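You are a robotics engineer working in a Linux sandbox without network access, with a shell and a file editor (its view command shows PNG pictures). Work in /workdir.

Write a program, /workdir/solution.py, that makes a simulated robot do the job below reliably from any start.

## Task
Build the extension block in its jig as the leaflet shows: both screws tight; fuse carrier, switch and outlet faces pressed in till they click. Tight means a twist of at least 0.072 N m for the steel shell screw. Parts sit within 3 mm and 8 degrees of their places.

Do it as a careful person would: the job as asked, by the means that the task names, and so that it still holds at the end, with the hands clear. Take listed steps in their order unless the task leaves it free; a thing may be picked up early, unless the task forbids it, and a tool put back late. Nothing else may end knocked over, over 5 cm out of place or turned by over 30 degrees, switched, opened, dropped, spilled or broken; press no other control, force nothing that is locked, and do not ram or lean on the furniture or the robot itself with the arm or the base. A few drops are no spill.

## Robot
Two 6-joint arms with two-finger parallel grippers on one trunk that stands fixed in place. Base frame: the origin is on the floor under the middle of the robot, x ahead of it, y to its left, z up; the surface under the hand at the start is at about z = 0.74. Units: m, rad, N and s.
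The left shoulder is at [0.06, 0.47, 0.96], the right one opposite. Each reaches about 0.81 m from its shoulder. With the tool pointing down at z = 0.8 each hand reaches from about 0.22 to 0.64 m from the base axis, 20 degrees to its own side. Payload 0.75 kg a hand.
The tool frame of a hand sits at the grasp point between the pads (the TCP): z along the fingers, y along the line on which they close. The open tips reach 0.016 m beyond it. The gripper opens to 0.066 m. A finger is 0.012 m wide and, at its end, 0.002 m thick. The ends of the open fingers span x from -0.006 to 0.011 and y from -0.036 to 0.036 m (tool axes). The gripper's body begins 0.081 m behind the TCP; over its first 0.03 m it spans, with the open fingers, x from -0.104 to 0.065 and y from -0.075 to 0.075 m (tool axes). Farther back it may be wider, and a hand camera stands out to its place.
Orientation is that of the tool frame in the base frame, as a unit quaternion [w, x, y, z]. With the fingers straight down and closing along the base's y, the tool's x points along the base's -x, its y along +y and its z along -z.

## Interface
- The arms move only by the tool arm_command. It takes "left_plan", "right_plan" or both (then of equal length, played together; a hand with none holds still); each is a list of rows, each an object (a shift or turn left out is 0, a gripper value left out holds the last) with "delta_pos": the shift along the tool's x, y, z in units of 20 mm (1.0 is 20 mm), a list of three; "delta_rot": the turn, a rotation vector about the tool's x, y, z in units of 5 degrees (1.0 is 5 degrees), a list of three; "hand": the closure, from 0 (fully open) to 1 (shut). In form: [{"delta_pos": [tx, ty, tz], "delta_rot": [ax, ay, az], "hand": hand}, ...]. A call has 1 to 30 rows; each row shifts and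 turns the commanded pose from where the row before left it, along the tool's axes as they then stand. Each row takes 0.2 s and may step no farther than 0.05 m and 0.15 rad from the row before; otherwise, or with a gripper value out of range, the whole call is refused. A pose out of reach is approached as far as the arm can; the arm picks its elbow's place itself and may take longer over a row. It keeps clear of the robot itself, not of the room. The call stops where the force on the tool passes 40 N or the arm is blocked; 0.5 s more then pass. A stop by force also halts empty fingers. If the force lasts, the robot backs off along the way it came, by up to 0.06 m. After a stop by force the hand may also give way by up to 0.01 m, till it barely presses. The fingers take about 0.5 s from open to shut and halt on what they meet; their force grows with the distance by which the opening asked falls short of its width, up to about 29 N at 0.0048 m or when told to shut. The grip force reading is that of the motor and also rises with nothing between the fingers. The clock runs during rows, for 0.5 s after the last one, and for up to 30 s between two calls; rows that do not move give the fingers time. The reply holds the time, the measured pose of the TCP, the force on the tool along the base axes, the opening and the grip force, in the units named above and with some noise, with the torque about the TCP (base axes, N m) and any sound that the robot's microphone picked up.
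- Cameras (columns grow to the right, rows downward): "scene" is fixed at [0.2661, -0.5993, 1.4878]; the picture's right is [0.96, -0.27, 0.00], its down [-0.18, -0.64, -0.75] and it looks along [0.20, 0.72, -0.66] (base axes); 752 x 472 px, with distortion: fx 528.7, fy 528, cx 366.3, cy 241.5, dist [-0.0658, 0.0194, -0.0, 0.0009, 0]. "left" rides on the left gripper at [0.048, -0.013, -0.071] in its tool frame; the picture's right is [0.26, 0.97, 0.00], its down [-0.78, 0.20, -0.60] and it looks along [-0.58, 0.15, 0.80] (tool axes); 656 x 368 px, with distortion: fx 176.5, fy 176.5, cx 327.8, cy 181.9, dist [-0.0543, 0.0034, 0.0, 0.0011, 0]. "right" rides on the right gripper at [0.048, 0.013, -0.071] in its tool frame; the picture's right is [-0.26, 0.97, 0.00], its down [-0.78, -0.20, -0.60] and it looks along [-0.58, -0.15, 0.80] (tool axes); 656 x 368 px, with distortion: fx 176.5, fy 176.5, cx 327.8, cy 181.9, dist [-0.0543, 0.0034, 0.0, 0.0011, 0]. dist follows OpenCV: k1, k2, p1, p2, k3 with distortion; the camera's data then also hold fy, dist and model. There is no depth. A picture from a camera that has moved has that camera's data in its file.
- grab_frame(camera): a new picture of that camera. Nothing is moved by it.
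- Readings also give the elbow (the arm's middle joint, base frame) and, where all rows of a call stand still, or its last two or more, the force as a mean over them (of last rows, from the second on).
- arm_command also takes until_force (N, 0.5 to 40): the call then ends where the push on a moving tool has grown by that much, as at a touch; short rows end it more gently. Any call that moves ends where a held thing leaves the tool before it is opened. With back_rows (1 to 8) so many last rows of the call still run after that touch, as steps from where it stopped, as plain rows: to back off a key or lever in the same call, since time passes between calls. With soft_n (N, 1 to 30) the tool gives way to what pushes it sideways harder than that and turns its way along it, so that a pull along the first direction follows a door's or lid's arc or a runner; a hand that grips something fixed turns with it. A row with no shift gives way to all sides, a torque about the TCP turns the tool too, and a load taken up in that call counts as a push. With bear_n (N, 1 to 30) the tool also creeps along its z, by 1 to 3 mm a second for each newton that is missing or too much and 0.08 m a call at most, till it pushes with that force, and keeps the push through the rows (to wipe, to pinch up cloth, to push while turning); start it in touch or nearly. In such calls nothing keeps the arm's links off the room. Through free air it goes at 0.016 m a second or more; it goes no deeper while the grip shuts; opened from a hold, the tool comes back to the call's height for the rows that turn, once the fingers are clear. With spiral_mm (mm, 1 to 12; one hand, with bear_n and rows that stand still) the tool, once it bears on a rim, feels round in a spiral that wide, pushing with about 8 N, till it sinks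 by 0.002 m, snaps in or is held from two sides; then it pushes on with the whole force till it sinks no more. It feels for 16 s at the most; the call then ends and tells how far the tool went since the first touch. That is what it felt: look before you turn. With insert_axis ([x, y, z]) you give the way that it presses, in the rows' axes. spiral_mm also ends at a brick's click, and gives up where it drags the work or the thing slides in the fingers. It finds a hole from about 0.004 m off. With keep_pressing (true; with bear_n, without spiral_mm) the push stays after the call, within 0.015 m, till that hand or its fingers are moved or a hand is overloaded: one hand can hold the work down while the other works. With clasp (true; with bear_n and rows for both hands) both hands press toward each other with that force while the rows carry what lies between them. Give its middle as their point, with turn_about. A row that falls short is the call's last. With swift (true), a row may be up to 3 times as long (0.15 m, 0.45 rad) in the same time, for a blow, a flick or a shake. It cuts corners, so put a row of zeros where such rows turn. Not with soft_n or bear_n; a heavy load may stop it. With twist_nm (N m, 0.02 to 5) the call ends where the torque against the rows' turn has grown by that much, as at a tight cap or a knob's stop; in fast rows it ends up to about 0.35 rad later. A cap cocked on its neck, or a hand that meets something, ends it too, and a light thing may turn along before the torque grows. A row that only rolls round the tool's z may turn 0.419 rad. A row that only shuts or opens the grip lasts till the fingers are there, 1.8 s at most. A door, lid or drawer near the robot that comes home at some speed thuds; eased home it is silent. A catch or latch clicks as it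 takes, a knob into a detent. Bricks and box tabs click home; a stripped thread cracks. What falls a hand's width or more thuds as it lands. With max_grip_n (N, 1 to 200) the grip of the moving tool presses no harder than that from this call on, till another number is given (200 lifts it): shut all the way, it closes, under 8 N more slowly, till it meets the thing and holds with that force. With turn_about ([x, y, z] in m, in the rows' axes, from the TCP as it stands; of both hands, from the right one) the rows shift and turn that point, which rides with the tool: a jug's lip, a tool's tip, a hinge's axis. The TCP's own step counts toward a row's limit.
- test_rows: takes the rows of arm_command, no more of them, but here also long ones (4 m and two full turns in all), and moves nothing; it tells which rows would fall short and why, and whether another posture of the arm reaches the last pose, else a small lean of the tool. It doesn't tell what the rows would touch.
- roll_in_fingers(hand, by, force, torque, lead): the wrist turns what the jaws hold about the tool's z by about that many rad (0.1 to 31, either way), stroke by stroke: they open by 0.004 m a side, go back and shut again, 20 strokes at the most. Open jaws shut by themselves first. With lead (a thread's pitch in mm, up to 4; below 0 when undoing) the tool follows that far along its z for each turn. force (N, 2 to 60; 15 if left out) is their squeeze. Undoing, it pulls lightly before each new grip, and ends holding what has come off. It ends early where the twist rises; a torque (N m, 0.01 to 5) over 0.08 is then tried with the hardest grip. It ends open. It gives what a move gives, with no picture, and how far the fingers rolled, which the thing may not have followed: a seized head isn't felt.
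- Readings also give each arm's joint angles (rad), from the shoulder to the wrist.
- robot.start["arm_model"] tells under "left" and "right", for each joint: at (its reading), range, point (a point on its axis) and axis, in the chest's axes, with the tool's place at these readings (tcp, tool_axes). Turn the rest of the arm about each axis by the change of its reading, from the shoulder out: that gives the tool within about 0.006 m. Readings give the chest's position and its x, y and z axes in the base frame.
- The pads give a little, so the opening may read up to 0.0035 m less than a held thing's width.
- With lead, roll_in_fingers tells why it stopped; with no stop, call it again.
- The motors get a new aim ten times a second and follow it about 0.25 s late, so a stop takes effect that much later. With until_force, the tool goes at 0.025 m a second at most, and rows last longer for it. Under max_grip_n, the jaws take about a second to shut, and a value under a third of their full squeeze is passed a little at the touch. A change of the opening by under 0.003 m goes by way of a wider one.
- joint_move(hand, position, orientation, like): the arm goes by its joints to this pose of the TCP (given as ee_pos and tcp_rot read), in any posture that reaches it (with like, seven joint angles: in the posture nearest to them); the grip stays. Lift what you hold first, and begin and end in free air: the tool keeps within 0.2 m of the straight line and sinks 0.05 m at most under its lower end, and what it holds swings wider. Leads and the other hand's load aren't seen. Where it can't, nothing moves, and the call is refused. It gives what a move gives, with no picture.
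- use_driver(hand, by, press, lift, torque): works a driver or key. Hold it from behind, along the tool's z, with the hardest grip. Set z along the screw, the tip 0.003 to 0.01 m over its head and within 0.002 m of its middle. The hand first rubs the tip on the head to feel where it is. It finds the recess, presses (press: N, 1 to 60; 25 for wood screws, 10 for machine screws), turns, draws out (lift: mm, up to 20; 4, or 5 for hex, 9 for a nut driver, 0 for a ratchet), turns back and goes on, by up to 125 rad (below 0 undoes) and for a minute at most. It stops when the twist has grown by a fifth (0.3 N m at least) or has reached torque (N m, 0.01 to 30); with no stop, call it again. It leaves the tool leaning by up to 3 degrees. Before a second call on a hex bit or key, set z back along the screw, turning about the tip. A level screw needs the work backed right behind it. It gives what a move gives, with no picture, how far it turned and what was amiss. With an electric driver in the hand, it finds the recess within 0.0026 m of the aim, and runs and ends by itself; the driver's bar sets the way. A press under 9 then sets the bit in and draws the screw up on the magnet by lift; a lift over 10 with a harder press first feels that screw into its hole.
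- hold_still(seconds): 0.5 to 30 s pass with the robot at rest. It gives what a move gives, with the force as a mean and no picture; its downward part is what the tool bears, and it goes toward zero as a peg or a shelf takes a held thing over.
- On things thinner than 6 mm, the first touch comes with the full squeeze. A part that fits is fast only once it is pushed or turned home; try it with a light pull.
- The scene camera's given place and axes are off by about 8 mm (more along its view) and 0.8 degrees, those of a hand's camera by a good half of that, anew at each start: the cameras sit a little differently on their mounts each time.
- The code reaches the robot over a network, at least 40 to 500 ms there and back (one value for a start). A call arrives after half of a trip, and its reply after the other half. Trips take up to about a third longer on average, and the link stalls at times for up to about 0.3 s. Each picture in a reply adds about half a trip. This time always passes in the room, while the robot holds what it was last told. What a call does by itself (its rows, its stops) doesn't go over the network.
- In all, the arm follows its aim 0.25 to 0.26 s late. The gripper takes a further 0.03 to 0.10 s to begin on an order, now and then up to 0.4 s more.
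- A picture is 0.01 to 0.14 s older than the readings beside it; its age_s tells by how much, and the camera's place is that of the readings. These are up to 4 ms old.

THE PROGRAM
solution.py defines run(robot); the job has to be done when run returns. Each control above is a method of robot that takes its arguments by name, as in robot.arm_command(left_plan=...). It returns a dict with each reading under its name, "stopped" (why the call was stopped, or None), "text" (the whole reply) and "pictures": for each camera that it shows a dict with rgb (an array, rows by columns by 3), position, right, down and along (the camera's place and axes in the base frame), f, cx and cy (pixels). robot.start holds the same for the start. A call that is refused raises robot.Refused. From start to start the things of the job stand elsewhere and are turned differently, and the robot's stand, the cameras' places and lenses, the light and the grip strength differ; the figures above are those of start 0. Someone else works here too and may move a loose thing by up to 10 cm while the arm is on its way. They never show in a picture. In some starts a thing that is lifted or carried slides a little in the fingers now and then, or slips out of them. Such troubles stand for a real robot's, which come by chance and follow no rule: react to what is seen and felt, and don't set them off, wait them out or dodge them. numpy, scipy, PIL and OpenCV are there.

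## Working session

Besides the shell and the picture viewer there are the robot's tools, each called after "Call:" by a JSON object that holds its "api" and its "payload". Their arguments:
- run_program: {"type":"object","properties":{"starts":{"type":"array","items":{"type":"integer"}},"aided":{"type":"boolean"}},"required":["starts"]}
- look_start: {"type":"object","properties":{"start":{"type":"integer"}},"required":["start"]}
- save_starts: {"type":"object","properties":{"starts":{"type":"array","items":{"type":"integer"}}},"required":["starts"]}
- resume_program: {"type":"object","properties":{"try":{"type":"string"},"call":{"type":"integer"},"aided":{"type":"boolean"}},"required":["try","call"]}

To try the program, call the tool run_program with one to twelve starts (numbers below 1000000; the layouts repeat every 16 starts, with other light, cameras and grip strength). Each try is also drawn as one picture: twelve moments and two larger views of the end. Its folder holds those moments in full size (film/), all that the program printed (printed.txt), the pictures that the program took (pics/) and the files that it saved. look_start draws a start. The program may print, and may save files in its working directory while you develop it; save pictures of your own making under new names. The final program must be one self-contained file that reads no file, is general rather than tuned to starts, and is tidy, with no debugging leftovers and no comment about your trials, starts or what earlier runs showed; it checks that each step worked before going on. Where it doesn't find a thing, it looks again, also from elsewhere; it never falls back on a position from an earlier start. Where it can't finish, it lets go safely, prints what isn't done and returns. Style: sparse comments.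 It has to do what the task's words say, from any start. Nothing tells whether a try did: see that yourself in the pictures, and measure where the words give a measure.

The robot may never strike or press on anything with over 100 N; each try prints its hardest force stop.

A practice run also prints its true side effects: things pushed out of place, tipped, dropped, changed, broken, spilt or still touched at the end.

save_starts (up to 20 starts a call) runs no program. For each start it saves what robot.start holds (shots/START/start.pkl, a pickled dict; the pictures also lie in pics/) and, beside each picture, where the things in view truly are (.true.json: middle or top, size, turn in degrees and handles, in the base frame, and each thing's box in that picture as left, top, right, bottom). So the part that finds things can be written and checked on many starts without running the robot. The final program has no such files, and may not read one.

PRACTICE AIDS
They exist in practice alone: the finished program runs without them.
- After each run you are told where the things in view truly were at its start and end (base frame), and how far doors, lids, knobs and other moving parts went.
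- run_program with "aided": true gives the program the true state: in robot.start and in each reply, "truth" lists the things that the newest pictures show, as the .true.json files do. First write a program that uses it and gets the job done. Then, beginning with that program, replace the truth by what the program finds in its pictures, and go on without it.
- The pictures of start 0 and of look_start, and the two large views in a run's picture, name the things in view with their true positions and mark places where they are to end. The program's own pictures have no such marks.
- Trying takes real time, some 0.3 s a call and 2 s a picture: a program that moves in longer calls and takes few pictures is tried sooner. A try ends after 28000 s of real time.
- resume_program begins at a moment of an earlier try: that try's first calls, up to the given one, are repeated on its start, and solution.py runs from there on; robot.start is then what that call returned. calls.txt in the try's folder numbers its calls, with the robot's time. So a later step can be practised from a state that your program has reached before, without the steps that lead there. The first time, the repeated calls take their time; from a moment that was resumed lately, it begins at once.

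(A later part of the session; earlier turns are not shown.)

```bash
cd /workdir; cat src/60_handling.py src/70_board.py src/80_assembly.py
```

```text
# ---------------------------------------------------------------- picking up and setting down

SHELL_BLOCKS = (walls(0, 214, 50, 3, 0, RIM) + [box(0, 0, 214, 50, 0, 7)] + [box(x, 0, 10, 10, 0, 27) for x in SCREW_X]
                + [box(a * 94, b * 23.3, 8, 2.4, 0, 20) for a in (-1, 1) for b in (-1, 1)])
WORKING_X = .415
HANDLES = {'right': [((187, -33), 28)], 'left': [((-245, 0), 16), ((-245, 40), 16), ((-165, 0), 16)]}


class Handling(Finder):
    def obstacles(self, without=None, sunk=0):
        if not self.parts:
            return super().obstacles()
        return Obstacles(self.furniture(sunk) + [around(self.jig, solid, 'shell') for solid in SHELL_BLOCKS]
                         + [part.block() for part in self.parts if part is not without and part.grip is None])

    def working_pose(self):
        return self.home @ at(y=min(WORKING_X - self.home[0, 3], 0) / MM)

    def handle_zone(self, side):
        point, width = HANDLES[side][0]
        return around(self.jig, box(*point, 20, width + 36, 0, 30))

    def crowding(self, arm, T, width, obstacles, gaps=(.012, .007)):
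        """The cost of having the fingers around a thing at this tool pose, and the opening for it."""
        near, best = obstacles.near(T[:3, 3], .17), (np.inf, OPEN)
        shut = near.arm_clearance(arm.side, inverse(arm.side, T), hand_points(width))
        for k, opening in enumerate(np.minimum(width + np.array(gaps), OPEN)):
            if shut > .001 and best[0] > .4 * k:
                clearances = near.distances(apply(T, hand_points(opening))).min(1)
                above = near.distances(apply(shifted(T, .015 * Z), hand_points(opening))).min()
                room, body = min(shut, clearances.min(), above), clearances[-len(HAND_POINTS):].min()
                cost = .4 * k + (max(.005 - room, 0) / .0025) ** 2 + (max(.015 - body, 0) / .008) ** 2
                best = min(best, (cost if room > .001 else np.inf, opening))
        return best

    def put_costs(self, arm, kind, places, G, seating):
        """The cost of the arm's posture at each place; a part that seeks its seat leans outward."""
        tools = places @ G
        if not seating:
            return awkwardness(arm.side, tools)
        out = unit((tools[:, :3, 3] - SHOULDER[arm.side]) * [1, 1, 0])
        aslant = np.abs(np.cross(out, tools[:, :3, 1])[:, 2])
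        tools[:, :3, 3] += out * norm(kind.lean) * HAND
        return 2 * (awkwardness(arm.side, tools) + aslant * (kind is SCREW))

    def plan(self, part, goals, seating=False, arms=None):
        """The best arm and grip to take the part to one of the goals, each a cost and a pose in the jig's frame."""
        kind, best = part.kind, Record(cost=np.inf, part=part)
        if not goals:
            return best
        here, there = self.obstacles(part, 3), self.obstacles(part, 0 if seating else 3)
        extra, places = np.array([cost for cost, _ in goals]), self.jig @ np.array([T for _, T in goals])
        places[:, 2, 3] += (kind.catch + .003) * (seating and kind in (SCREW, FACE))
        if part.grip is None:
            grips = [grip for grip in kind.grips if grip.seating or not seating]
            tools = part.T @ np.array([grip.T for grip in grips])
            options = [(cost + grip.cost, arm, grip) for arm in self.arms.values()
                       for cost, grip in zip(awkwardness(arm.side, tools), grips) if cost < np.inf]
        else:
            options = [(0, arm, Record(T=part.grip, width=arm.opening)) for arm in self.arms.values() if arm.part is part]
        checks = 0
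        for cost, arm, grip in sorted(options, key=lambda option: option[0]):
            if cost + extra.min() > best.cost - .05 or checks > 2500:
                break
            puts = extra + self.put_costs(arm, kind, places, grip.T, seating)
            if cost + puts.min() >= best.cost - .05:
                continue
            crowded, opening = self.crowding(arm, part.T @ grip.T, grip.width, here) if part.grip is None else (0, OPEN)
            for k in np.argsort(puts)[:12]:
                checks += 1
                total = cost + crowded + puts[k]
                if total >= best.cost - .05:
                    break
                total += self.crowding(arm, places[k] @ grip.T, grip.width, there, (.007,))[0] * (1 + seating)
                if total < best.cost:
                    best = Record(cost=total, part=part, arm=arm, G=grip.T, width=grip.width, opening=opening,
                                  pick_cost=cost + crowded, goal=goals[k][1])
        return best

    def plan_seating(self, part, seat):
        return self.plan(part, [(0, seat @ twin) for twin in part.kind.twins], True)

    def plan_rest(self, part, seats):
        """To a free place that is handy for one of the seats; the part ends upright or a quarter turn nearer to it."""
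        kind, cell, low = part.kind, .005, np.array([-.48, -.3, 0])
        grid = low + cell * np.moveaxis(np.indices((192, 80, 1)), 0, -1)[:, :, 0]
        inside = inside_board(grid)
        grid[..., 2] = -BOARD_THICKNESS * MM * (inside < 0)
        things = Obstacles([b for b in self.obstacles(part).blocks if b.name not in ('bench', 'board')]
                           + [self.handle_zone(side) for side in HANDLES])
        room = np.array([things.distances(apply(self.jig, row + .005 * Z)).min(1) for row in grid])
        bench = np.minimum(np.abs(grid[..., 0]) - BOARD[2] / 2 * MM - .008,
                           apply(inv(self.home) @ self.jig, grid)[..., 1] - BENCH_FRONT)
        room = np.minimum(room, np.where(inside > 0, inside + .012 * (kind is UPPER), bench))
        spots, work = grid[::3, ::3].reshape(-1, 3), self.working_pose()
        later = np.where(spots[:, 2:] < 0, apply(self.jig, spots), apply(work, spots))
        handy = [norm((later - shoulder)[:, :2]) for shoulder in SHOULDER.values()
                 if min(norm(((work @ seat)[:3, 3] - shoulder)[:2]) for seat in seats) < .61]
        fixed = 25 * np.clip(np.min(handy, 0) - .55, 0, .2) + 1. * (spots[:, 2] < 0) + 1.5 * norm(spots - [0, -.11, 0])
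        tips = [np.eye(3)] if part.T[2, 2] > -.5 else [R for R in flat_poses(kind) if abs(R[2, 2]) < .5]
        goals, wanted = [], .03 if kind is SCREW else .022
        for tip, yaw in itertools.product(tips, np.arange(0, 360, 30) * DEG):
            R = rot(Z * yaw) @ tip
            skin = (kind.skin - kind.middle) @ R.T
            index = np.clip((spots[:, None, :2] + skin[:, :2] - low[:2]) / cell + .5, 0, np.array(room.shape) - 1).astype(int)
            free = room[index[..., 0], index[..., 1]].min(1)
            costs = fixed + (np.maximum(wanted - free, 0) / .012) ** 2 + .2 * abs(np.sin(yaw)) + 99 * (free < .006)
            foot = -(kind.shape.corners - kind.middle) @ R[2]
            goals += [(costs[k], pose(R, spots[k] + Z * foot.max() - R @ kind.middle)) for k in np.argsort(costs)[:120:2]
                      if costs[k] < 99]
        return self.plan(part, goals)

    def lower(self, arm, T, **options):
        """Comes down on a tool pose from above, correcting on the way."""
        arm.move(shifted(T, .014 * Z), step=.009, **options)
        arm.trim()
        arm.move(shifted(T, .006 * Z), step=.003, fine=True)
        arm.trim()
        return arm.move(T, step=.002, fine=True)

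    def rise(self, arm, height):
        arm.settle()
        T = arm.T
        path = arm.line(shifted(T, .012 * Z), step=.004, fine=True)
        return arm.play(path + list(arm.sweep(path[-1], arm.raised(path[-1], T[2, 3] + height))))

    def refit(self, part, view):
        kind, T = part.kind, part.T
        views = self.screened(kind, [view], [other for other in self.parts if other is not part])
        flat, shifts = np.abs(T[2, :3]).max() > .995, lattice((7, 7, 0), 1)
        fits = []
        for turn in (0, -10, 10)[:1 if kind is UPPER or kind is SCREW and flat else 3]:
            start = nudged(T, np.r_[0, 0, 0, 0, 0, turn * DEG], part.centre)
            match = edge_match(kind.shape, start, views, shifts, 1.2) - (norm(shifts) / .03) ** 2
            for shift in [shifts[match.argmax()]] + [0 * Z] * (turn == 0):
                fits.append(self.weigh(kind, shifted(start, shift), flat, views, (2, 2, .4, .3, .3, 5) if flat else (2, 2, 1, 3, 3, 4)))
        found = max(fits, key=lambda found: found.worth)
        note('  refit', kind.name, found.worth, found.score, found.colour, (gap(T, found.T) * 1e3).round(1), DEV.robot.err(kind, found.T))  #D
        picture(view, [(kind.shape, found.T)], 'refit')  #D
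        if found.worth < (.55 if kind is SCREW else .7):
            raise Lost(f'the {kind.name} is not where it was')
        part.place(found.T)

    def see_held(self, part, arm, view):
        """Corrects the grip by a picture; the part may have slid down or swung in the fingers."""
        kind, T, axes = part.kind, view.tool @ inv(part.grip), view.tool[:3, :3]
        pivot, down = apply(part.grip, np.array([PAD_X, 0, 11]) * MM), unit(axes[:, 1] * axes[2, 1] - Z)
        fits = []
        for slide, swing in [(0, 0), (2.5, 0), (5, 0), (8, 0), (0, 7), (0, -7), (0, 15), (0, -15)]:
            start = nudged(T, np.r_[down * slide * MM, axes[:, 1] * swing * DEG], apply(T, pivot))
            found = fit([kind.shape], start, [view], (.8, .3, .6, .4, 1.5, .4), (3, 2, 1.5), axes, pivot)
            fits.append((found.score - .03 * (slide + abs(swing) > 0) - .004 * (slide + abs(swing)), found.T))
        score, found = max(fits, key=lambda entry: entry[0])
        note('  held', kind.name, np.round([f[0] for f in fits], 2), (gap(inv(view.tool) @ T @ pose(p=pivot), inv(view.tool) @ found @ pose(p=pivot)) * 1e3).round(1), 'tilt', np.arccos(min(found[2, 2], 1)) / DEG, DEV.robot.true(kind, found)['tilt'])  #D
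        picture(view, [(kind.shape, found)], 'held')  #D
        part.T, part.grip = found, inv(found) @ view.tool

    def check_hold(self, arm):
        if abs(arm.width - arm.opening + .0012) > .0025:
            raise Lost(f'the {arm.part.kind.name} is not held as it should be')

    def pick(self, plan):
        if plan.cost == np.inf:
            raise Trouble(f'no way to grip the {plan.part.kind.name}')
        part, arm = plan.part, plan.arm
        note('pick', part.kind.name, arm.side, 'cost', plan.cost, plan.pick_cost, 'tilt', np.arccos(-(part.T @ plan.G)[2, 2]) / DEG, 'q', inverse(arm.side, part.T @ plan.G))  #D
        for _ in range(3):
            T, planned = part.T @ plan.G, part.centre
            self.go(arm, arm.raised(inverse(arm.side, T @ at(z=-28)), T[2, 3] + .035), max(plan.opening, .04), .015)
            self.refit(part, self.look(arm))
            if norm(part.centre - planned) < .005:
                break
        T = part.T @ plan.G
        cost, opening = self.crowding(arm, T, plan.width, self.obstacles(part, 3))
        if cost + awkwardness(arm.side, T) > plan.pick_cost + 1:
            raise Trouble(f'the planned grip does not suit the {part.kind.name}')
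        self.lower(arm, T, opening=opening)
        if norm(gap(T, arm.T)[:3]) > .0012:
            arm.trim()
            arm.move(T, step=.001, fine=True)
        note('  at', (gap(T, arm.T) * 1e3).round(1))  #D
        arm.settle()
        arm.stay(5, opening=0)
        slip = gap(np.eye(4), inv(T) @ arm.T) * [1, 0, 1, 0, 1, 0]
        part.grip, arm.part, arm.opening = plan.G @ nudged(np.eye(4), slip), part, plan.width
        note('  width', arm.width * 1e3, (gap(T, arm.T) * 1e3).round(1))  #D
        self.check_hold(arm)
        self.rise(arm, .03)
        self.check_hold(arm)

    def let_go(self, arm, by=.009):
        part, arm.part = arm.part, None
        part.T, part.grip = arm.T @ inv(part.grip), None
        arm.settle()
        arm.stay(4, opening=min(arm.opening + by, OPEN))

    def carry(self, arm, goal, height):
        """Takes the held part to a height over a pose in the jig's frame, and looks how it is held there."""
        part = arm.part
        T = shifted(self.jig @ goal @ part.grip, Z * height)
        self.go(arm, arm.raised(inverse(arm.side, T), T[2, 3] + .018), margin=.012)
        arm.move(T, step=.005)
        arm.trim()
        self.check_hold(arm)
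        self.see_held(part, arm, self.look(arm, True))

    def set_down(self, plan):
        part, arm = plan.part, plan.arm
        self.carry(arm, plan.goal, .018)
        T = self.jig @ plan.goal
        self.lower(arm, shifted(T @ part.grip, -.0012 * Z))
        note('set down', part.kind.name, plan.goal[:3, 3] * 1e3, (gap(T @ part.grip, arm.T) * 1e3).round(1), DEV.robot.true(part.kind, T)['tilt'])  #D
        self.let_go(arm, .012)
        part.place(shifted(T, gap(T, part.T)[:3] * [1, 1, 0]))
        self.rise(arm, .04)
        note('  ', DEV.robot.err(part.kind, part.T))  #D

    def recover(self, part, trouble):
        """Leaves the hands empty and the part's place known."""
        note('TROUBLE', trouble)  #D
        for arm in self.arms.values():
            if arm.part and abs(arm.width - arm.opening) < .004:
                self.rise(arm, .03)
                plan = self.plan_rest(part, part.kind.seats)
                if plan.cost < np.inf:
                    try:
                        return self.set_down(plan)
                    except Trouble:
                        pass
            if arm.part:
                trouble = Lost()
                self.let_go(arm, .012)
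            if arm.T[2, 3] < self.jig[2, 3] + .06:
                self.rise(arm, .04)
        if isinstance(trouble, Lost):
            self.find(part)

    def shift(self, part, seats):
        plan = self.plan_rest(part, seats)
        self.pick(plan)
        self.set_down(plan)


# ---------------------------------------------------------------- sliding the board

class Board(Handling):
    stuck = False

    def in_the_way(self, points, goal):
        return any(inside_board(apply(inv(T), points)).max() > -.008 for T in [self.jig] + between(self.jig, goal, .02))

    def rides(self, part):
        local = inv(self.jig) @ part.T
        return (apply(local, part.kind.shape.corners)[:, 2].min() > -.003
                and inside_board(apply(local, part.kind.middle)) > (.025 if part.kind is UPPER else .006))

    def plan_handle(self, arm, goal):
        obstacles = Obstacles([b for b in self.obstacles(sunk=3).blocks if b.name != 'fixture'])
        options = [Record(cost=np.inf)]
        for (point, width), yaw, pitch in itertools.product(HANDLES[arm.side], (0, np.pi), np.arange(-40, 41, 5) * DEG):
            R = downward(yaw, pitch)
            G = pose(R, (np.r_[point, 1 + 4.6 * abs(np.sin(pitch))] - R @ [PAD_X, 0, 16]) * MM)
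            cost = awkwardness(arm.side, np.array([self.jig, goal]) @ G).sum()
            if cost < np.inf:
                crowded, opening = self.crowding(arm, self.jig @ G, width * MM, obstacles)
                cost += crowded + self.crowding(arm, goal @ G, width * MM, Obstacles(driver(self.home, 334, 24)))[0]
                options.append(Record(cost=cost, opening=opening, width=width * MM, G=G))
        return min(options, key=lambda option: option.cost)

    def take_handle(self, arm, goal):
        plan = self.plan_handle(arm, goal)
        for _ in range(3 * (plan.cost < np.inf)):
            T = self.jig @ plan.G
            self.travel(arm, arm.raised(inverse(arm.side, T), T[2, 3] + .04), plan.opening, .015)
            self.look(arm)
            self.lower(arm, T)
            arm.stay(5, opening=0)
            arm.opening = plan.width
            note('handle', arm.side, plan.cost, plan.G[:3, 3] * 1e3, arm.width * 1e3, (gap(T, arm.T) * 1e3).round(1))  #D
            if abs(arm.width - plan.width) < .005:
                return
            self.release_handle(arm)
        raise Trouble('the board could not be taken hold of')

    def release_handle(self, arm):
        arm.stay(3, opening=arm.opening + .01)
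        self.rise(arm, .04)

    def slide(self, goal):
        """Both hands take the board by its fixtures and slide it."""
        arms, start = list(self.arms.values()), self.jig
        riders = [part for part in self.parts if self.rides(part)]
        for arm in arms:
            self.travel(arm, inverse(arm.side, PARKED[arm.side]), None, .02)
        for arm in arms:
            self.take_handle(arm, goal)
        holds = [inv(start) @ arm.T for arm in arms]
        forces = np.tile(unit(gap(start, goal)[:3]) * 4, (2, 1))
        for k, jig in enumerate(between(start, goal, .008) + [goal] * 6):
            misses = [gap(arm.T, jig @ hold)[:3] * [1, 1, 0] for arm, hold in zip(arms, holds)]
            if jig is goal and norm(misses).max() < .002:
                break
            for arm, hold, force in zip(arms, holds, forces):
                arm.move(jig @ hold, step=.003, force=force - 1.5 * Z)
            for arm, hold, force in zip(arms, holds, forces):
                force += gap(arm.T, jig @ hold)[:3] * [150, 150, 0]
                force *= min(1, 14 / norm(force))
            note(' slide', *[(gap(arm.T, jig @ hold)[:3] * 1e3).round(1) for arm, hold in zip(arms, holds)], forces.round(1).tolist(), [a.reply[a.side + '_ft_force'] for a in arms], [a.reply['stopped'] for a in arms])  #D
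        ends = [arm.T for arm in arms]
        for arm in arms:
            arm.goal = arm.q
            arm.stay(2)
        for arm in arms:
            self.release_handle(arm)
        self.jig = shifted(goal, np.mean([gap(goal @ hold, end)[:3] for hold, end in zip(holds, ends)], 0) * [1, 1, 0])
        self.find_jig()
        for part in riders:
            part.T = self.jig @ inv(start) @ part.T

    def find_jig(self):
        views = []
        for arm in self.arms.values():
            sign = np.sign(SHOULDER[arm.side][1])
            T = self.jig @ pose(downward(np.pi / 2), np.array([-sign * 100, -70, 150]) * MM)
            self.go(arm, arm.raised(inverse(arm.side, T), 0), OPEN)
            views.append(arm.look())
        T = fit([MAT_SHAPE], self.jig, views, (10, 10, .3, .1, .1, 3), (16, 10, 6, 3)).T
        starts = [T] + [nudged(self.jig, gap(self.jig, find_mat(view).T) * [1, 1, 0, 0, 0, 1]) for view in views]
        found = max((fit([MAT_SHAPE, self.shell()], T, views, (2, 2, .3, .05, .05, 1), (4, 3, 2, 1.5)) for T in starts),
                    key=lambda found: found.score)
        note('jig', found.score, (gap(self.jig, found.T) * 1e3).round(1))  #D
        self.jig = nudged(self.jig, gap(self.jig, found.T) * [1, 1, 0, 0, 0, 1])

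    def bring_near(self):
        """Clears the bench in front of the board and pulls the board to where the hands reach every seat."""
        goal = self.working_pose()
        for _ in range(25):
            blocking = [part for part in self.parts
                        if not self.rides(part) and self.in_the_way(apply(part.T, part.kind.skin), goal)]
            for arm in self.arms.values():
                if not blocking and self.plan_handle(arm, goal).cost > 6:
                    zone = Obstacles([self.handle_zone(arm.side)])
                    blocking = [part for part in self.parts
                                if part.kind is not STRIP and zone.distances(apply(part.T, part.kind.skin)).min() < .012]
            if not blocking:
                return self.slide(goal)
            part = blocking[RANDOM.integers(len(blocking))] if self.stuck else max(blocking, key=lambda part: part.kind.size)
            try:
                self.shift(part, part.kind.seats)
                self.stuck = False
            except Trouble as trouble:
                self.stuck = True
                self.recover(part, trouble)
        raise Trouble('the bench in front of the board could not be cleared')


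# ---------------------------------------------------------------- putting the parts in

class Approach:
    """Places of a held part's leading corner about the seat's rim: outward from the shoulder, across and up, in mm."""

    def __init__(self, arm, home):
        self.arm, self.part, kind = arm, arm.part, arm.part.kind
        self.out = level(arm.goal[0])
        self.axes = np.array([self.out, np.cross(Z, self.out), Z])
        sides = np.sign(self.out @ home[:3, :3])
        self.corner, self.lean = sides * kind.foot, home[:3, :3] @ (sides[[1, 0, 2]] * [-1, 1, 0] * kind.lean)
        self.rim = shifted(home, Z * kind.depth)

    def tool(self, place, leaning=1):
        step = np.r_[np.array(place) * MM @ self.axes, self.lean * leaning]
        return nudged(self.rim, step, apply(self.rim, self.corner)) @ self.part.grip

    def place(self):
        return self.axes @ (apply(self.arm.T @ inv(self.part.grip), self.corner) - apply(self.rim, self.corner)) / MM

    def move(self, *places, leaning=1, **options):
        self.arm.move(*[self.tool(place, leaning) for place in places], fine=True, **options)
        return self.place()


class Assembly(Board):
    def fetch(self, part, seat):
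        """Picks the part up for its seat; one that lies badly for that is first set down handier."""
        plan = self.plan_seating(part, seat)
        for _ in range(3):
            note('plan', part.kind.name, plan.cost)  #D
            if plan.cost < (5 if part.kind is SCREW else 2.5):
                break
            rest = self.plan_rest(part, [seat])
            if rest.cost == np.inf:
                break
            now, part.T = part.T, self.jig @ rest.goal
            after, part.T = self.plan_seating(part, seat), now
            note('  rest', rest.cost, after.cost)  #D
            if plan.cost < after.cost + 1.5 + .3 * rest.cost + 2 * (part.kind is SCREW) and plan.cost < np.inf:
                break
            self.pick(rest)
            self.set_down(rest)
            plan = self.plan_seating(part, seat)
        self.pick(plan)
        return plan

    def hover(self, arm, goal):
        """Brings the held part over its seat, leaning, until a picture shows it there."""
        kind = arm.part.kind
        self.carry(arm, goal, kind.depth + .008)
        way = Approach(arm, self.jig @ goal)
        if abs(way.place()[1]) > 2:
            arm.move(way.tool((-3, 0, 7), 0), step=.002)
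            arm.trim()
            self.look(arm, True)
        return Approach(arm, self.jig @ goal)

    def resync(self, arm):
        """After the robot's own motions the commanded pose is unknown; a move by the joints makes it known again."""
        arm.send([shifted(arm.aim, Z * .004 * k) for k in range(1, 8)])
        T = shifted(arm.read_pose, Z * .01)
        orientation = np.roll(Rotation.from_matrix(T[:3, :3]).as_quat(), 1)
        arm.read(arm.robot.joint_move(hand=arm.side, position=T[:3, 3].tolist(), orientation=orientation.tolist()))
        arm.aim = T
        arm.settle()
```

```bash
cd /workdir; cat dev/exp5.py dev/aid.py dev/build.py dev/rec.py
```

```text
from lib import *
#AID
class Lab(Assembly):
    def tz(self,arm):
        p=arm.part; p.T=arm.T@inv(p.grip); t=DEV.robot.true(p.kind,p.T); return (t['foot_top_z'][0]-self.jig[2,3]*0-.752)*1e3,t['tilt']
    def one(self,way,aside,force,rimz,first=False):
        arm=way.arm; F=way.out*.4*force-Z*force
        now=way.place()
        if now[2]<3: arm.settle(); way.move((now[0]-.5,now[1],now[2]+3),(now[0]-1.5,now[1],5),step=.003)
        if first:
            way.move((-7,aside,6),(-5.5,aside,3.5),step=.0015); arm.trim()
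            p=way.move((-3.5,aside,0),step=.001,force=F)
        else:
            path=arm.line(way.tool((-7,aside-.5,5)),step=.003,fine=True); more=arm.line(way.tool((-3.5,aside,0)),step=.0013,fine=True,start=forward(arm.side,path[-1]))
            arm.play(path+more,force=[F*0]*len(path)+[F*k for k in np.linspace(0,1,len(more))]); p=way.place()
        tr=[(p,self.tz(arm))]; dropped=False
        for along in (-2,-.5,1,2.5,4):
            n=way.move((along,aside,0),step=.0005,force=F); tr.append((n,self.tz(arm)))
            if n[2]<p[2]-1.4 or along-n[0]>2.8 or n[0]>2.5: break
        arm.settle(); e=way.move((n[0],n[1],n[2]),leaning=0,step=.0005,force=F*.7); 
        e=way.move((e[0],e[1],e[2]-1),leaning=0,step=.0005,force=-Z*3); tz=self.tz(arm)
        ok=tz[0]<rimz-1.6 and tz[1]<7
        note('PASS',way.part.kind.name,f'lean {norm(way.lean)/DEG:.0f} F{force} a{aside}','IN' if ok else 'no',' '.join(f'({q[0]:.1f},{q[1]:.1f},{q[2]:.1f}|{t[0]-rimz:.0f})' for q,t in tr),f'end ({e[0]:.1f},{e[1]:.1f},{e[2]:.1f}|{tz[0]-rimz:.0f} t{tz[1]})')
        return ok
    def lift(self,way):
        arm=way.arm; arm.settle(); n=way.place(); way.move((n[0],n[1],4),(-3,0,7),leaning=0,step=.002); arm.trim()
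    def press(self,way,forces):
        arm=way.arm; arm.sounds.clear(); n=way.place()
        for f in forces:
            z=way.place()[2]; arm.move(way.tool((n[0],n[1],z-1.5),0),step=.001,force=-Z*f,fine=True); arm.stay(1,force=-Z*f)
            note('  press',f,way.place().round(1),self.tz(arm),arm.sounds)
            if 'snap' in arm.sounds: break
        arm.settle(); arm.stay(2)
    def put_in(self,part,seat,trials):
        plan=self.fetch(part,seat); arm=plan.arm; kind=part.kind; way=self.hover(arm,plan.goal); rimz=(seat[2,3]+kind.depth)*1e3
        note('hover q',arm.q,'tilt',np.arccos(-arm.T[2,2])/DEG,way.place().round(1),DEV.robot.rel(part)); base=way.lean.copy(); ok=False
        todo=[(l,a,True) for l in trials for a in(0,.7,-.7,1.4,-1.4)]+[(1,a,False) for a in(0,.6,-.6,1.2,-1.2,1.8,-1.8)*2]
        for k,(l,a,again) in enumerate(todo):
            first=k%5==0
            if first and k:
                self.lift(way); self.see_held(part,arm,self.look(arm,True)); way=Approach(arm,self.jig@plan.goal); base=way.lean.copy()
            way.lean=base*l; ok=self.one(way,a,self.force,rimz,first)
            if ok and not again: break
            self.lift(way)
        if not ok: raise Trouble('not in')
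        if kind is STRIP:
            n=way.place(); d=way.axes@self.jig[:3,0]
            for s in(1.5,-1.5,0): note('  shuffle',way.move(np.r_[n[:2],-6.6]+d*s,leaning=0,step=.0007,force=-Z*1.5+self.jig[:3,0]*s).round(1),self.tz(arm))
        self.press(way,(4,6,8,11,14,18) if kind in(FUSE,SWITCH) else (3,5) if kind is not SCREW else (1.5,3))
        snapped='snap' in arm.sounds; self.let_go(arm); where=part.T; part.T=self.jig@plan.goal; part.seat=seat
        if kind is SCREW: part.T=shifted(part.T,Z*(where[2,3]-part.T[2,3]))
        self.rise(arm,.03); v=self.look(arm,True); picture(v,[(kind.shape,part.T)],'done'); note('done',kind.name,DEV.robot.rel(part))
        if kind is FACE and not snapped:
            R=arm.T[:3,:3]; T=pose(R,apply(part.T,[0,0,.0118+.004])-R@[.0034,0,.016]); arm.move(shifted(T,Z*.008),step=.005,opening=0); arm.trim(); arm.move(T,step=.002,fine=True); arm.sounds.clear()
            for f in(4,7,10,14,18,22):
                arm.move(shifted(T,-Z*.004),step=.001,force=-Z*f,fine=True); arm.stay(1,force=-Z*f); note('  top',f,(gap(T,arm.T)[:3]*1e3).round(1),DEV.robot.rel(part),arm.sounds)
                if 'snap' in arm.sounds: break
            self.rise(arm,.03); v=self.look(arm,True); picture(v,[(kind.shape,part.T)],'done'); note('done',kind.name,DEV.robot.rel(part))
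    def tighten(self,part,torque):
        c=apply(self.jig@part.seat,[0,0,.016]); arm=min(self.arms.values(),key=lambda a:norm(c-SHOULDER[a.side]))
        R=min([self.jig[:3,:3]@downward(a) for a in np.arange(0,360,15)*DEG],key=lambda R:abs(inverse(arm.side,pose(R,c))[5]))
        T=pose(R,c+Z*.0015-R@[.0008,0,.016]); self.go(arm,inverse(arm.side,shifted(T,Z*.03)),.018,.012); v=self.look(arm,True); picture(v,[(SCREW.shape,part.T)],'screw')
        self.lower(arm,T); note('at',(gap(T,arm.T)*1e3).round(1),arm.q,DEV.robot.rel(part)); checkpoint(self,'roll')
        arm.settle(); arm.stay(4,opening=0); note('grip',arm.width,(gap(T,arm.T)*1e3).round(1))
        for by in (3,6,12,25,31,31,31):
            t=DEV.robot.now; r=arm.robot.roll_in_fingers(hand=arm.side,by=by,force=15,torque=torque,lead=.1); arm.read(r)
            note('rolled',by,f'{DEV.robot.now-t:.0f}s',(gap(T,arm.T)*1e3).round(1),arm.width,DEV.robot.rel(part))
            if 'twist' in r['text'].split('chest axes')[-1] and DEV.robot.true(SCREW,part.T)['foot_top_z'][1]<.7865 or 'nothing' in r['text']: break
        self.resync(arm); part.T=self.jig@part.seat; v=self.look(arm,True); picture(v,[(SCREW.shape,part.T)],'tight'); note('tight',DEV.robot.rel(part))
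    def install(self,kind,seat,trials):
        for _ in range(3):
            part=min([p for p in self.parts if p.kind is kind and p.seat is None],key=lambda p:self.plan_seating(p,seat).cost+norm(p.centre-(self.jig@seat)[:3,3]))
            try: return self.put_in(part,seat,trials)
            except Trouble as t: self.recover(part,t); trials=[]
def run(robot):
    from rec import Rec
    robot=Truth(Rec(robot)); S=DEV.S=Lab(robot); sid=start_id(robot); S.force=1.5 if sid%2 else 2.5
    try:
        S.scan(); S.take_stock(); checkpoint(S,'stock'); S.bring_near(); note('board',robot.jig()[:3,3],S.jig[:3,3])
        for kind in ((STRIP,SWITCH,FUSE,SLEEVE) if sid in(6,8,12,13) else (UPPER,SCREW,FACE)):
            for n,seat in enumerate(kind.seats[:2]):
                checkpoint(S,f'{kind.name} {n}'); S.install(kind,seat,[] if n or kind is UPPER else [1,0] if kind in(STRIP,SCREW) else [1,0,1.7])
            if kind is SCREW:
                for k,p in enumerate([p for p in S.parts if p.kind is SCREW and p.seat is not None]): checkpoint(S,'tighten'); S.tighten(p,(.08,.12)[k])
        checkpoint(S,'return'); S.slide(S.home)
    except Exception: note(traceback.format_exc())
import sys,time,pickle,traceback,os; sys.path.insert(0,'/workdir/dev')
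np.set_printoptions(precision=3,suppress=True,linewidth=250)
NAMES={'grey cord sleeve':SLEEVE,'upper block shell':UPPER,'brass contact strip':STRIP,'blue fuse carrier':FUSE,'black mains switch':SWITCH,'steel shell screw':SCREW,'pink outlet face':FACE}
DEV=Record(f=None,robot=None,n=0,S=None)
def short(x):
    if isinstance(x,(float,np.floating)): return round(float(x),2)
    if isinstance(x,(tuple,list)): return type(x)(short(y) for y in x)
    return x
def note(*a):
    if DEV.f is None: DEV.f=open('log.txt','w')
    print(f'[{getattr(DEV.robot,"n",0)} {getattr(DEV.robot,"now",0):.0f}s c{time.process_time():.0f}]',*[short(x) for x in a],file=DEV.f,flush=True)
def picture(v,items,tag):
    os.makedirs('dbg',exist_ok=True); w=copy.copy(v); w.cache={}; w.arm=None; w.rgb=None; w.range=None; w.mask=cv2.imencode('.png',(v.range==0).astype(np.uint8))[1]; w.side=v.arm.side; w.call=v.call=getattr(v,'call',DEV.robot.last)
    w.jig=DEV.S.jig; w.held=v.arm.part and (v.arm.part.kind.name,v.arm.part.grip); w.parts=[(p.kind.name,p.T,p.seat is not None) for p in DEV.S.parts]
    names={id(k.shape):n for n,k in NAMES.items()}; names.update({id(LOWER):'lower',id(CLOSED):'closed',id(MAT_SHAPE):'mat'})
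    pickle.dump((vars(w),[(names.get(id(s)),T) for s,T in items]),open(f'dbg/{w.call:04d}_{tag}.pkl','wb'))
def start_id(robot):
    return min(range(16),key=lambda s:norm(np.array(pickle.load(open(f'/workdir/shots/{s}/start.pkl','rb'))['left_ee_pos'])-robot.start['left_ee_pos']))
NOBODY=dict(centre=[0,0,0],tilt=-1,yaw=0,foot_top_z=[0,0],name='')
class Truth:
    def __init__(s,robot): s.r=robot; s.start=robot.start; s.Refused=robot.Refused; s.things=[]; s.n=0; s.now=0; s.last=0; s.add(robot.start); DEV.robot=s
    def __reduce__(s): return (str,('robot',))
    def add(s,r):
        new=r.get('truth') or []; s.now=r.get('time',s.now); s.new=new
        s.things=[t for t in s.things if not any(n['name']==t['name'] and (norm(np.subtract(n['centre'],t['centre']))<.02 or not any(w in t['name'] for w in('face','screw','strip','eye'))) for n in new)]+list(new)
    def __getattr__(s,name):
        if name.startswith('__'): raise AttributeError(name)
        def call(**kw):
            r=getattr(s.r,name)(**kw); s.n+=1; s.add(r)
            if name=='grab_frame': s.last=s.n
            tail=r['text'].split('chest axes')[-1].split('\n')[1:] if name!='grab_frame' else []
            if r.get('stopped') or tail: note('   >>',name,r.get('stopped') or '',' '.join(tail)[:400])
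            return r
        return call
    def get(s,name): return [t for t in s.things if name in t['name']]
    def jig(s):
        t=s.get('lower block shell')
        return at(t[0]['centre'][0]*1e3,t[0]['centre'][1]*1e3,752,t[0]['yaw']*DEG) if t else DEV.S.jig
    def true(s,kind,T):
        c=apply(s.jig()@inv(DEV.S.jig)@T,kind.middle)
        return min([t for t in s.new if NAMES.get(t['name']) is kind] or [t for t in s.things if NAMES.get(t['name']) is kind] or [NOBODY],key=lambda t:norm(t['centre']-c))
    def err(s,kind,T):
        t=s.true(kind,T); U=s.jig()@inv(DEV.S.jig)@T
        if t is NOBODY: return ''
        return f"err {((apply(U,kind.middle)-t['centre'])*1e3).round(0)} tilt {np.arccos(np.clip(T[2,2],-1,1))/DEG:.0f}/{t['tilt']} yaw {yaw_of(U)/DEG:.0f}/{t['yaw']}"
    def rel(s,part):
        "true place of a part relative to the lower shell"
        t=s.true(part.kind,part.T); J=s.jig()
        return f"true {(apply(inv(J),t['centre'])*1e3).round(0)} yaw {t['yaw']-yaw_of(J)/DEG:.0f} tilt {t['tilt']} z {[round((z-.752)*1e3) for z in t['foot_top_z']]}"
def checkpoint(S,tag):
    os.makedirs('state',exist_ok=True)
    d=dict(jig=S.jig,home=S.home,parts=[(p.kind.name,p.T,p.seat,p.grip) for p in S.parts],
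           arms={h:{**{k:v for k,v in vars(a).items() if k not in('robot','reply','masks','part')},'part':a.part and S.parts.index(a.part)} for h,a in S.arms.items()})
    pickle.dump(d,open(f'state/{DEV.robot.n}.pkl','wb')); note('CHECKPOINT',tag)
def restore(S,path):
    d=pickle.load(open(path,'rb')); S.jig,S.home=d['jig'],d['home']; S.parts=[]
    for n,T,seat,grip in d['parts']:
        k=[k for k in KINDS if k.name==n][0]; p=Part(k,T); p.T=T; p.grip=grip; p.seat=None if seat is None else min(k.seats,key=lambda s:norm((s-seat)[:3,3])); S.parts.append(p)
    for h,v in d['arms'].items():
        a=S.arms[h]; vars(a).update(v); a.part=None if v['part'] is None else S.parts[v['part']]; a.masks={}; a.view()
import glob,sys
src=''.join(open(f).read() for f in sorted(glob.glob('/workdir/src/[0-9]*.py')))
open('/workdir/dev/lib.py','w').write(src.rstrip()+'\n')
if len(sys.argv)>1:
    extra='' if sys.argv[1]=='final' else '\n\n'+open(f'/workdir/dev/{sys.argv[1]}.py').read().replace('#AID',open('/workdir/dev/aid.py').read()).replace('from lib import *','')
    open('/workdir/solution.py','w').write(src.rstrip()+'\n'+extra)
"""dev: records every call of a run; replays it offline"""
import pickle,os,time,copy,glob,cv2
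class Rec:
    def __init__(s,robot):
        s.r=robot; s.start=robot.start; s.Refused=robot.Refused; s.n=0; s.f=open('calls.pkl','wb'); s.put('start',{},robot.start); s.t=time.process_time()
    def put(s,name,kw,r):
        r=dict(r)
        if r.get('pictures'): r['pictures']={k:dict(p,rgb=cv2.imencode('.png',p['rgb'])[1]) for k,p in r['pictures'].items()}
        pickle.dump((name,kw,r),s.f); s.f.flush()
    def __getattr__(s,name):
        def call(**kw):
            r=getattr(s.r,name)(**kw); s.n+=1; s.put(name,kw,r); return r
        return call
    def __reduce__(s): return (str,('robot',))
def calls(run):
    f=open(f'/workdir/runs/{run}/calls.pkl','rb'); out=[]
    while True:
        try: out.append(pickle.load(f))
        except (EOFError,pickle.UnpicklingError): return out
def unpack(r):
    if r.get('pictures'): r=dict(r,pictures={k:dict(p,rgb=cv2.imdecode(p['rgb'],1)) for k,p in r['pictures'].items()})
    return r
class End(BaseException): pass
class Replay:
    Refused=KeyError
    def __init__(s,run,stop=10**9): s.L=calls(run); s.start=unpack(s.L[0][2]); s.n=0; s.stop=stop
    def __getattr__(s,name):
        if name.startswith('__'): raise AttributeError(name)
        def call(**kw):
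            s.n+=1
            if s.n>=min(len(s.L),s.stop): raise End('end')
            if s.L[s.n][0]!=name or set(kw)!=set(s.L[s.n][1]): raise End(f'diverged at {s.n}: {name} vs {s.L[s.n][0]}')
            return unpack(s.L[s.n][2])
        return call
    def __reduce__(s): return (str,('robot',))
```

```bash
cd /workdir/dev; cat aimlog.py qlog.py j2.py dry.py | head -120; cat exp4.py | head -70
```

```text
import sys; sys.path.insert(0,'/workdir/dev')
from dbg import *
from rec import *
def aims(L,side):
    A=quaternion_pose(L[0][2][side+'_ee_pos'],L[0][2][side+'_tcp_rot']); out=[]
    for n,(name,kw,r) in enumerate(L):
        if side+'_plan' in kw:
            for row in kw[side+'_plan']: A=A@pose(rot(np.array(row['delta_rot'])*5*DEG),np.array(row['delta_pos'])*.02)
            T=quaternion_pose(r[side+'_ee_pos'],r[side+'_tcp_rot'])
            out.append((n,A,T,r,len(kw[side+'_plan'])))
            if r['stopped']: A=T
    return out
if __name__=='__main__':
    run=sys.argv[1]; side=sys.argv[2]; L=calls(run)
    for n,A,T,r,k in aims(L,side):
        if int(sys.argv[3])<=n<int(sys.argv[4]): print(n,k,round(r['time'],1),'aim',A[:3,3],'aim-T',(gap(T,A)*1e3).round(0),'dq',((inverse(side,A)-inverse(side,T))*1e3).round(0),inverse(side,A).round(2))
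    if len(sys.argv)>5: print(L[int(sys.argv[5])][2]['text'],[k for k in L[int(sys.argv[5])][2]])
import sys; sys.path.insert(0,'/workdir/dev')
from dbg import *
from rec import *
run=sys.argv[1]; side=sys.argv[2]; L=calls(run)
for n in range(int(sys.argv[3]),int(sys.argv[4])):
    name,kw,r=L[n]
    if name=='grab_frame': print(n,name); continue
    T=quaternion_pose(r[side+'_ee_pos'],r[side+'_tcp_rot'])
    print(n,name,{k:len(v) if isinstance(v,list) else v for k,v in kw.items()},round(r['time']),np.round(T[:3,3],3),np.array(r[side+'_joint angles']),inverse(side,T),r[side+'_ft_force'],r['stopped'] or '',r['text'].split('chest axes')[-1].split('\n')[1:])
from dbg import *
rows=pickle.load(open('/tmp/j1.pkl','rb')); print(len(rows))
W=np.full((2*330,3*460,3),255,np.uint8)
for j in range(6):
    ox,oy=j%3*460+230,j//3*330+165
    for v in range(-40,41,10): cv2.line(W,(ox-220,oy-v*4),(ox+220,oy-v*4),(220,220,220) if v else (0,0,0),1); cv2.line(W,(ox+v*5,oy-160),(ox+v*5,oy+160),(220,220,220) if v else (0,0,0),1)
    cv2.putText(W,f'q{j}: x=move(mrad,grid 10) y=cmd-q',(ox-220,oy-150),0,.5,(0,0,0),1)
    for run,side,n,P,q0,q,ja in rows:
        d=(q[j]-q0[j])*1e3; mono=np.abs(np.diff(P[:,j])).sum()<1.5*abs(P[-1,j]-P[0,j])+.002
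        if mono: cv2.circle(W,(int(ox+np.clip(d,-43+np.random.rand()*3,43-np.random.rand()*3)*5),int(oy-np.clip((P[-1,j]-q[j])*1e3,-40,40)*4)),1,(255,0,0) if side=='left' else (0,0,255),-1)
cv2.imwrite('/workdir/v/a.png',W)
import os; os.environ['OMP_NUM_THREADS']='1'
import sys; sys.path.insert(0,'/workdir'); sys.path.insert(0,'/workdir/dev')
import solution, pickle, json, numpy as np
from solution import *
from scipy.spatial.transform import Rotation as Ro
NM={'grey cord sleeve':SLEEVE,'upper block shell':UPPER,'brass contact strip':STRIP,'blue fuse carrier':FUSE,'black mains switch':SWITCH,'steel shell screw':SCREW,'pink outlet face':FACE}
def truth(n):
    import glob
    from rec import calls
    T=[t for c in('scene','left','right') for t in json.load(open(f'/workdir/shots/{n}/pics/000_{c}.true.json'))['things']]
    f=f'/workdir/dev/data/truth{n}.json'
    if os.path.exists(f): T=json.load(open(f))
    return list({(t['name'],tuple(t['centre'])):t for t in T}.values())
def frame_local(name):
    f=sys._getframe(1)
    while f and name not in f.f_locals: f=f.f_back
    return f and f.f_locals[name]
class Fake:
    Refused=KeyError
    def __init__(s,n):
        s.start=pickle.load(open(f'/workdir/shots/{n}/start.pkl','rb')); s.t=0; s.n=0; s.p=0; s.start['truth']=truth(n)
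        s.T={h:quaternion_pose(s.start[h+'_ee_pos'],s.start[h+'_tcp_rot']) for h in SHOULDER}; s.w={h:.066 for h in SHOULDER}
        s.M={h:inv(s.T[h])@camera_pose(s.start['pictures'][h]) for h in SHOULDER}; s.S=None
    def reply(s,text=''):
        r=dict(s.start,pictures={},stopped=None,time=s.t,text='chest axes'+text); s.n+=1
        for h,T in s.T.items():
            if s.S: a=s.S.arms[h]; T=forward(h,inverse(h,T)-a.friction(a.goal)-a.lag)
            r[h+'_ee_pos']=T[:3,3].tolist(); r[h+'_tcp_rot']=np.roll(Ro.from_matrix(T[:3,:3]).as_quat(),1).tolist(); r[h+'_gripper_width']=s.w[h]
        return r
    def arm_command(s,**k):
        for h in SHOULDER:
            for r in k.get(h+'_plan',[]):
                assert norm(r['delta_pos'])*.02<=.05 and norm(r['delta_rot'])*5*DEG<=.15
                s.T[h]=s.T[h]@pose(rot(np.array(r['delta_rot'])*5*DEG),np.array(r['delta_pos'])*.02); s.t+=.2
                if 'hand' in r: s.w[h]=.066*(1-r['hand'])
                if r.get('hand')==1 and sys._getframe(1).f_code.co_name: s.w[h]=getattr(frame_local('plan'),'width',0)-.001
        s.t+=.5; return s.reply('\nheard: snap' if sys._getframe(5).f_code.co_name in('press','push') or sys._getframe(4).f_code.co_name in('press','push') else '')
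    def grab_frame(s,camera):
        r=s.reply(); s.p+=1; p=dict(s.start['pictures'][camera])
        if camera!='scene': C=quaternion_pose(r[camera+'_ee_pos'],r[camera+'_tcp_rot'])@s.M[camera]; p.update(position=C[:3,3].tolist(),right=C[:3,0].tolist(),down=C[:3,1].tolist(),along=C[:3,2].tolist())
        r['pictures']={camera:p}; return r
    def joint_move(s,hand,position,orientation): s.T[hand]=quaternion_pose(position,orientation); return s.reply()
    def hold_still(s,seconds): return s.reply()
    def roll_in_fingers(s,**k): return s.reply('\nthe twist at the wrist rose')
def fake_scan(S):
    f.S=S; T=f.start['truth']; t=([t for t in T if t['name']=='extension block work board']+[dict(centre=[.505,.045],yaw=-90)])[0]
    S.jig=S.home=at(t['centre'][0]*1e3,t['centre'][1]*1e3,752,t['yaw']*DEG)@at(0,45)
    for a in S.arms.values():
        a.view(); S.go(a,inverse(a.side,PARKED[a.side]))
        for _ in S.tour_half(a): S.views.append(a.look())
def fake_detect(S,kind,views,others,count,*a):
    out=[]
    for t in f.start['truth']:
        if NM.get(t['name']) is kind:
            R=rot(Z*t['yaw']*DEG)@rot((Y if kind is SCREW else X)*t['tilt']*DEG); out.append(Record(T=pose(R,t['centre']-R@kind.middle),worth=1.1 if t['tilt']<3 else .9,flat=True,score=.7,colour=.5))
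    return out
def fake_identify(S,kind,views,spot,loose=False):
    p=min([p for p in S.parts if p.kind is kind],key=lambda p:norm(p.centre-spot)); return Record(T=p.T,worth=1,flat=True,score=.7,colour=.5)
real_fit=solution.fit
def fake_fit(shapes,T,*a,**k): r=real_fit(shapes,T,*a,**k); r.T=T; r.score=.75; return r
if __name__=='__main__':
    Survey.scan=fake_scan; Finder.detect=fake_detect; Finder.identify=fake_identify; solution.fit=fake_fit; solution.find_mat=lambda v:Record(T=f.S.jig,score=.7); solution.agreement=lambda *a:(.5,.5); Handling.check_hold=lambda *a:None
    solution.edge_match=lambda shape,T,views,shifts,*a:-norm(shifts)
    if hasattr(solution,'Lab') and hasattr(solution.Lab,'tz'): solution.Lab.tz=lambda s,arm:(0,0)
    if hasattr(solution,'dry_patch'): solution.dry_patch()
    os.chdir('/tmp'); f=Fake(int(sys.argv[1])); solution.run(f); print('time',f.t,'calls',f.n,'pics',f.p)
from lib import *
#AID
RNG=np.random.default_rng(1)
class Lab(Board):
    def hover(self,part,plan,height=.008):
        arm=plan.arm; k=part.kind; T=shifted(self.jig@plan.goal,Z*(k.depth+height))@plan.G
        self.go(arm,arm.raised(inverse(arm.side,T),T[2,3]+.02),margin=.012); arm.move(T,step=.005)
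        return self.see(part,plan,'hover')
    def see(self,part,plan,tag):
        arm=plan.arm; view=arm.look(); plan.G=self.see_held(part,arm,view,plan.G)
        up=[p for p in self.parts if p.kind is UPPER and p.seat is not None]
        if up: sh=UPPER.shape; f=fit(sh,up[0].T,[masked(view,solids_of([p for p in self.parts if p is not up[0]]))],(1.5,1.5,.7,.3,.3,.4),(4,3,2,1.5)); J=f.T@inv(UPPER.seats[0])
        else: sh=LOWER; f=fit(LOWER,self.jig,[masked(view,solids_of(self.parts))],(1.5,1.5,.7,.3,.3,.4),(4,3,2,1.5),polar=True); J=f.T
        picture(view,[(part.kind.shape,part.T),(sh,f.T)],tag)
        note(tag,'shell',f.score,int(f.count),(gap(self.jig,J)*1e3).round(1),'part in seat',(gap(np.eye(4),inv(J@plan.goal)@part.T)*1e3).round(1))
        return J@plan.goal
    def where(self,plan,seat): return gap(np.eye(4),inv(seat)@plan.arm.T@inv(plan.G))*1e3
    def peck(self,part,plan,seat):
        arm,d=plan.arm,part.kind.depth; P=lambda z:shifted(seat,Z*z)@plan.G
        arm.move(P(d+.005),step=.002); arm.trim(); arm.move(P(d+.002),step=.0015); arm.trim(); self.pre=self.where(plan,seat)
        arm.move(P(max(d-.006,0)),step=.0015)
    def corner(self,part,plan,seat,tilt=7*DEG):
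        arm,k=plan.arm,part.kind; d=k.depth
        s=np.sign(apply(inv(seat),SHOULDER[arm.side])*[1,1,0]); half={STRIP:(48,1),SWITCH:(10,13),FUSE:(6,14),SLEEVE:(7,9),FACE:(12.5,16.5),SCREW:(1.5,1.5),UPPER:(94,25)}[k]
        if k is SLEEVE: s[0]=-1*np.sign(1)
        c=s*np.r_[half,0]*MM; turn=np.array([-s[1],s[0],0])*tilt; back=-s*.0018
        if k is STRIP: turn*=[1.7,.4,0]; back*=[0,.5,0]
        if k is UPPER: turn*=[-.8,0,0]; c*=[0,-1,0]; back*=[0,1,0]
        if k is SCREW: turn*=1.3; back*=.4
        P=lambda share,b,z:seat@nudged(np.eye(4),np.r_[back*b+Z*(d+z),turn*share],c)@plan.G
        F=seat[:3,:3]@(s*[k not in(STRIP,UPPER),1,0])*1.2
        arm.move(P(1,1,.007),step=.004); arm.trim(); arm.move(P(1,1,.002),step=.0015); arm.trim(); self.pre=gap(P(1,1,.002),arm.T)*1e3
        arm.move(P(1,1,-.0025),step=.0015); a=gap(P(1,0,0),arm.T)*1e3
        path=arm.line(P(1,0,-.003),step=.0008); arm.play(path+path[-1:],force=F); b=gap(P(1,0,0),arm.T)*1e3
        path=[inverse(arm.side,P(1-t,0,-.003-.001*t)) for t in np.linspace(.125,1,8)]; arm.play(path,force=F); c2=gap(P(0,0,0),arm.T)*1e3
        arm.move(P(0,0,-min(d,.007)),step=.001,force=F*.4); note('      corner',a[:3].round(1),b[:3].round(1),c2[:3].round(1))
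    def scrub(self,part,plan,seat):
        arm,d=plan.arm,part.kind.depth; P=lambda z:shifted(seat,Z*z)@plan.G
        arm.move(P(d+.005),step=.002); arm.trim(); arm.move(P(d+.002),step=.0015); arm.trim(); self.pre=self.where(plan,seat)
        arm.move(P(d-.003),step=.0015); q=arm.goal; rad=unit((arm.T[:3,3]-SHOULDER[arm.side])*[1,1,0]); tan=np.cross(Z,rad); tr=[]
        for f in (0,.4,-.4,.8,-.8,1.2,-1.2):
            w=self.where(plan,seat); tr.append(w[:3].round(1).tolist())
            if w[2]<d*1e3-1.8: break
            arm.play([q+np.array([0,0,0,0,a,0])*.012 for a in(.5,1,1,0,-1,-1,0,1,1,0,-1,-1,-.5,0)],force=tan*f)
        note('      scrub',*tr); arm.move(P(max(d-.006,0)),step=.0015)
    def spiral(self,part,plan,seat):
        arm,d=plan.arm,part.kind.depth; P=lambda z:shifted(seat,Z*z)@plan.G
        arm.move(P(d+.005),step=.002); arm.trim(); arm.move(P(d+.001),step=.0015); self.pre=self.where(plan,seat)
        arm.send([arm.aim]*10,bear_n=8,spiral_mm=3,insert_axis=(-arm.T[2,:3]).tolist()); self.resync=True
    def back_up(self,part,plan,seat):
        arm=plan.arm
        if getattr(self,'resync',0):
            self.resync=0
            for _ in range(8):
                if self.where(plan,seat)[2]>part.kind.depth*1e3+3: break
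                arm.send([shifted(arm.aim,Z*.004*k) for k in(1,2)])
            T=shifted(arm.read_pose,Z*.012); v=rotvec(T); arm.read(arm.robot.joint_move(hand=arm.side,position=T[:3,3].tolist(),orientation=np.r_[np.cos(norm(v)/2),unit(v)*np.sin(norm(v)/2)].tolist())); arm.aim=T; arm.goal=arm.q; arm.lag*=0
        else: arm.goal=arm.q; T=arm.T; arm.move(shifted(T,Z*(part.kind.depth+.008-self.where(plan,seat)[2]*MM)),step=.003)
    def trial(self,name,part,plan,seat,off):
        t=DEV.robot.now; aim=seat@at(*off); getattr(self,name)(part,plan,aim); w=self.where(plan,seat); ok=w[2]<part.kind.depth*1e3-2.7
        note('TRIAL',part.kind.name,name,np.round(off,1),'OK' if ok else 'no','pre',self.pre.round(1),'end',w.round(1),f'{DEV.robot.now-t:.0f}s'); return ok
    def seat_part(self,kind,seat,trials):
        loose=[p for p in self.parts if p.kind is kind and p.seat is None]
        plans=[(self.plan_seating(p,seat),p) for p in loose]; plan,part=min(plans,key=lambda e:e[0].cost if e[0] else 99)
        for _ in range(2):
            note('plan',kind.name,plan.cost if plan else None)
            if plan and plan.cost<3.5: break
            rest=self.plan_rest(part,seat=seat); note('  rest',rest.cost if rest else None)
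            if plan and (not rest or rest.cost>plan.cost*1.5): break
            self.set_down(part,self.pick(part,lambda:self.plan_rest(part,seat=seat),rest)); plan=self.plan_seating(part,seat)
```

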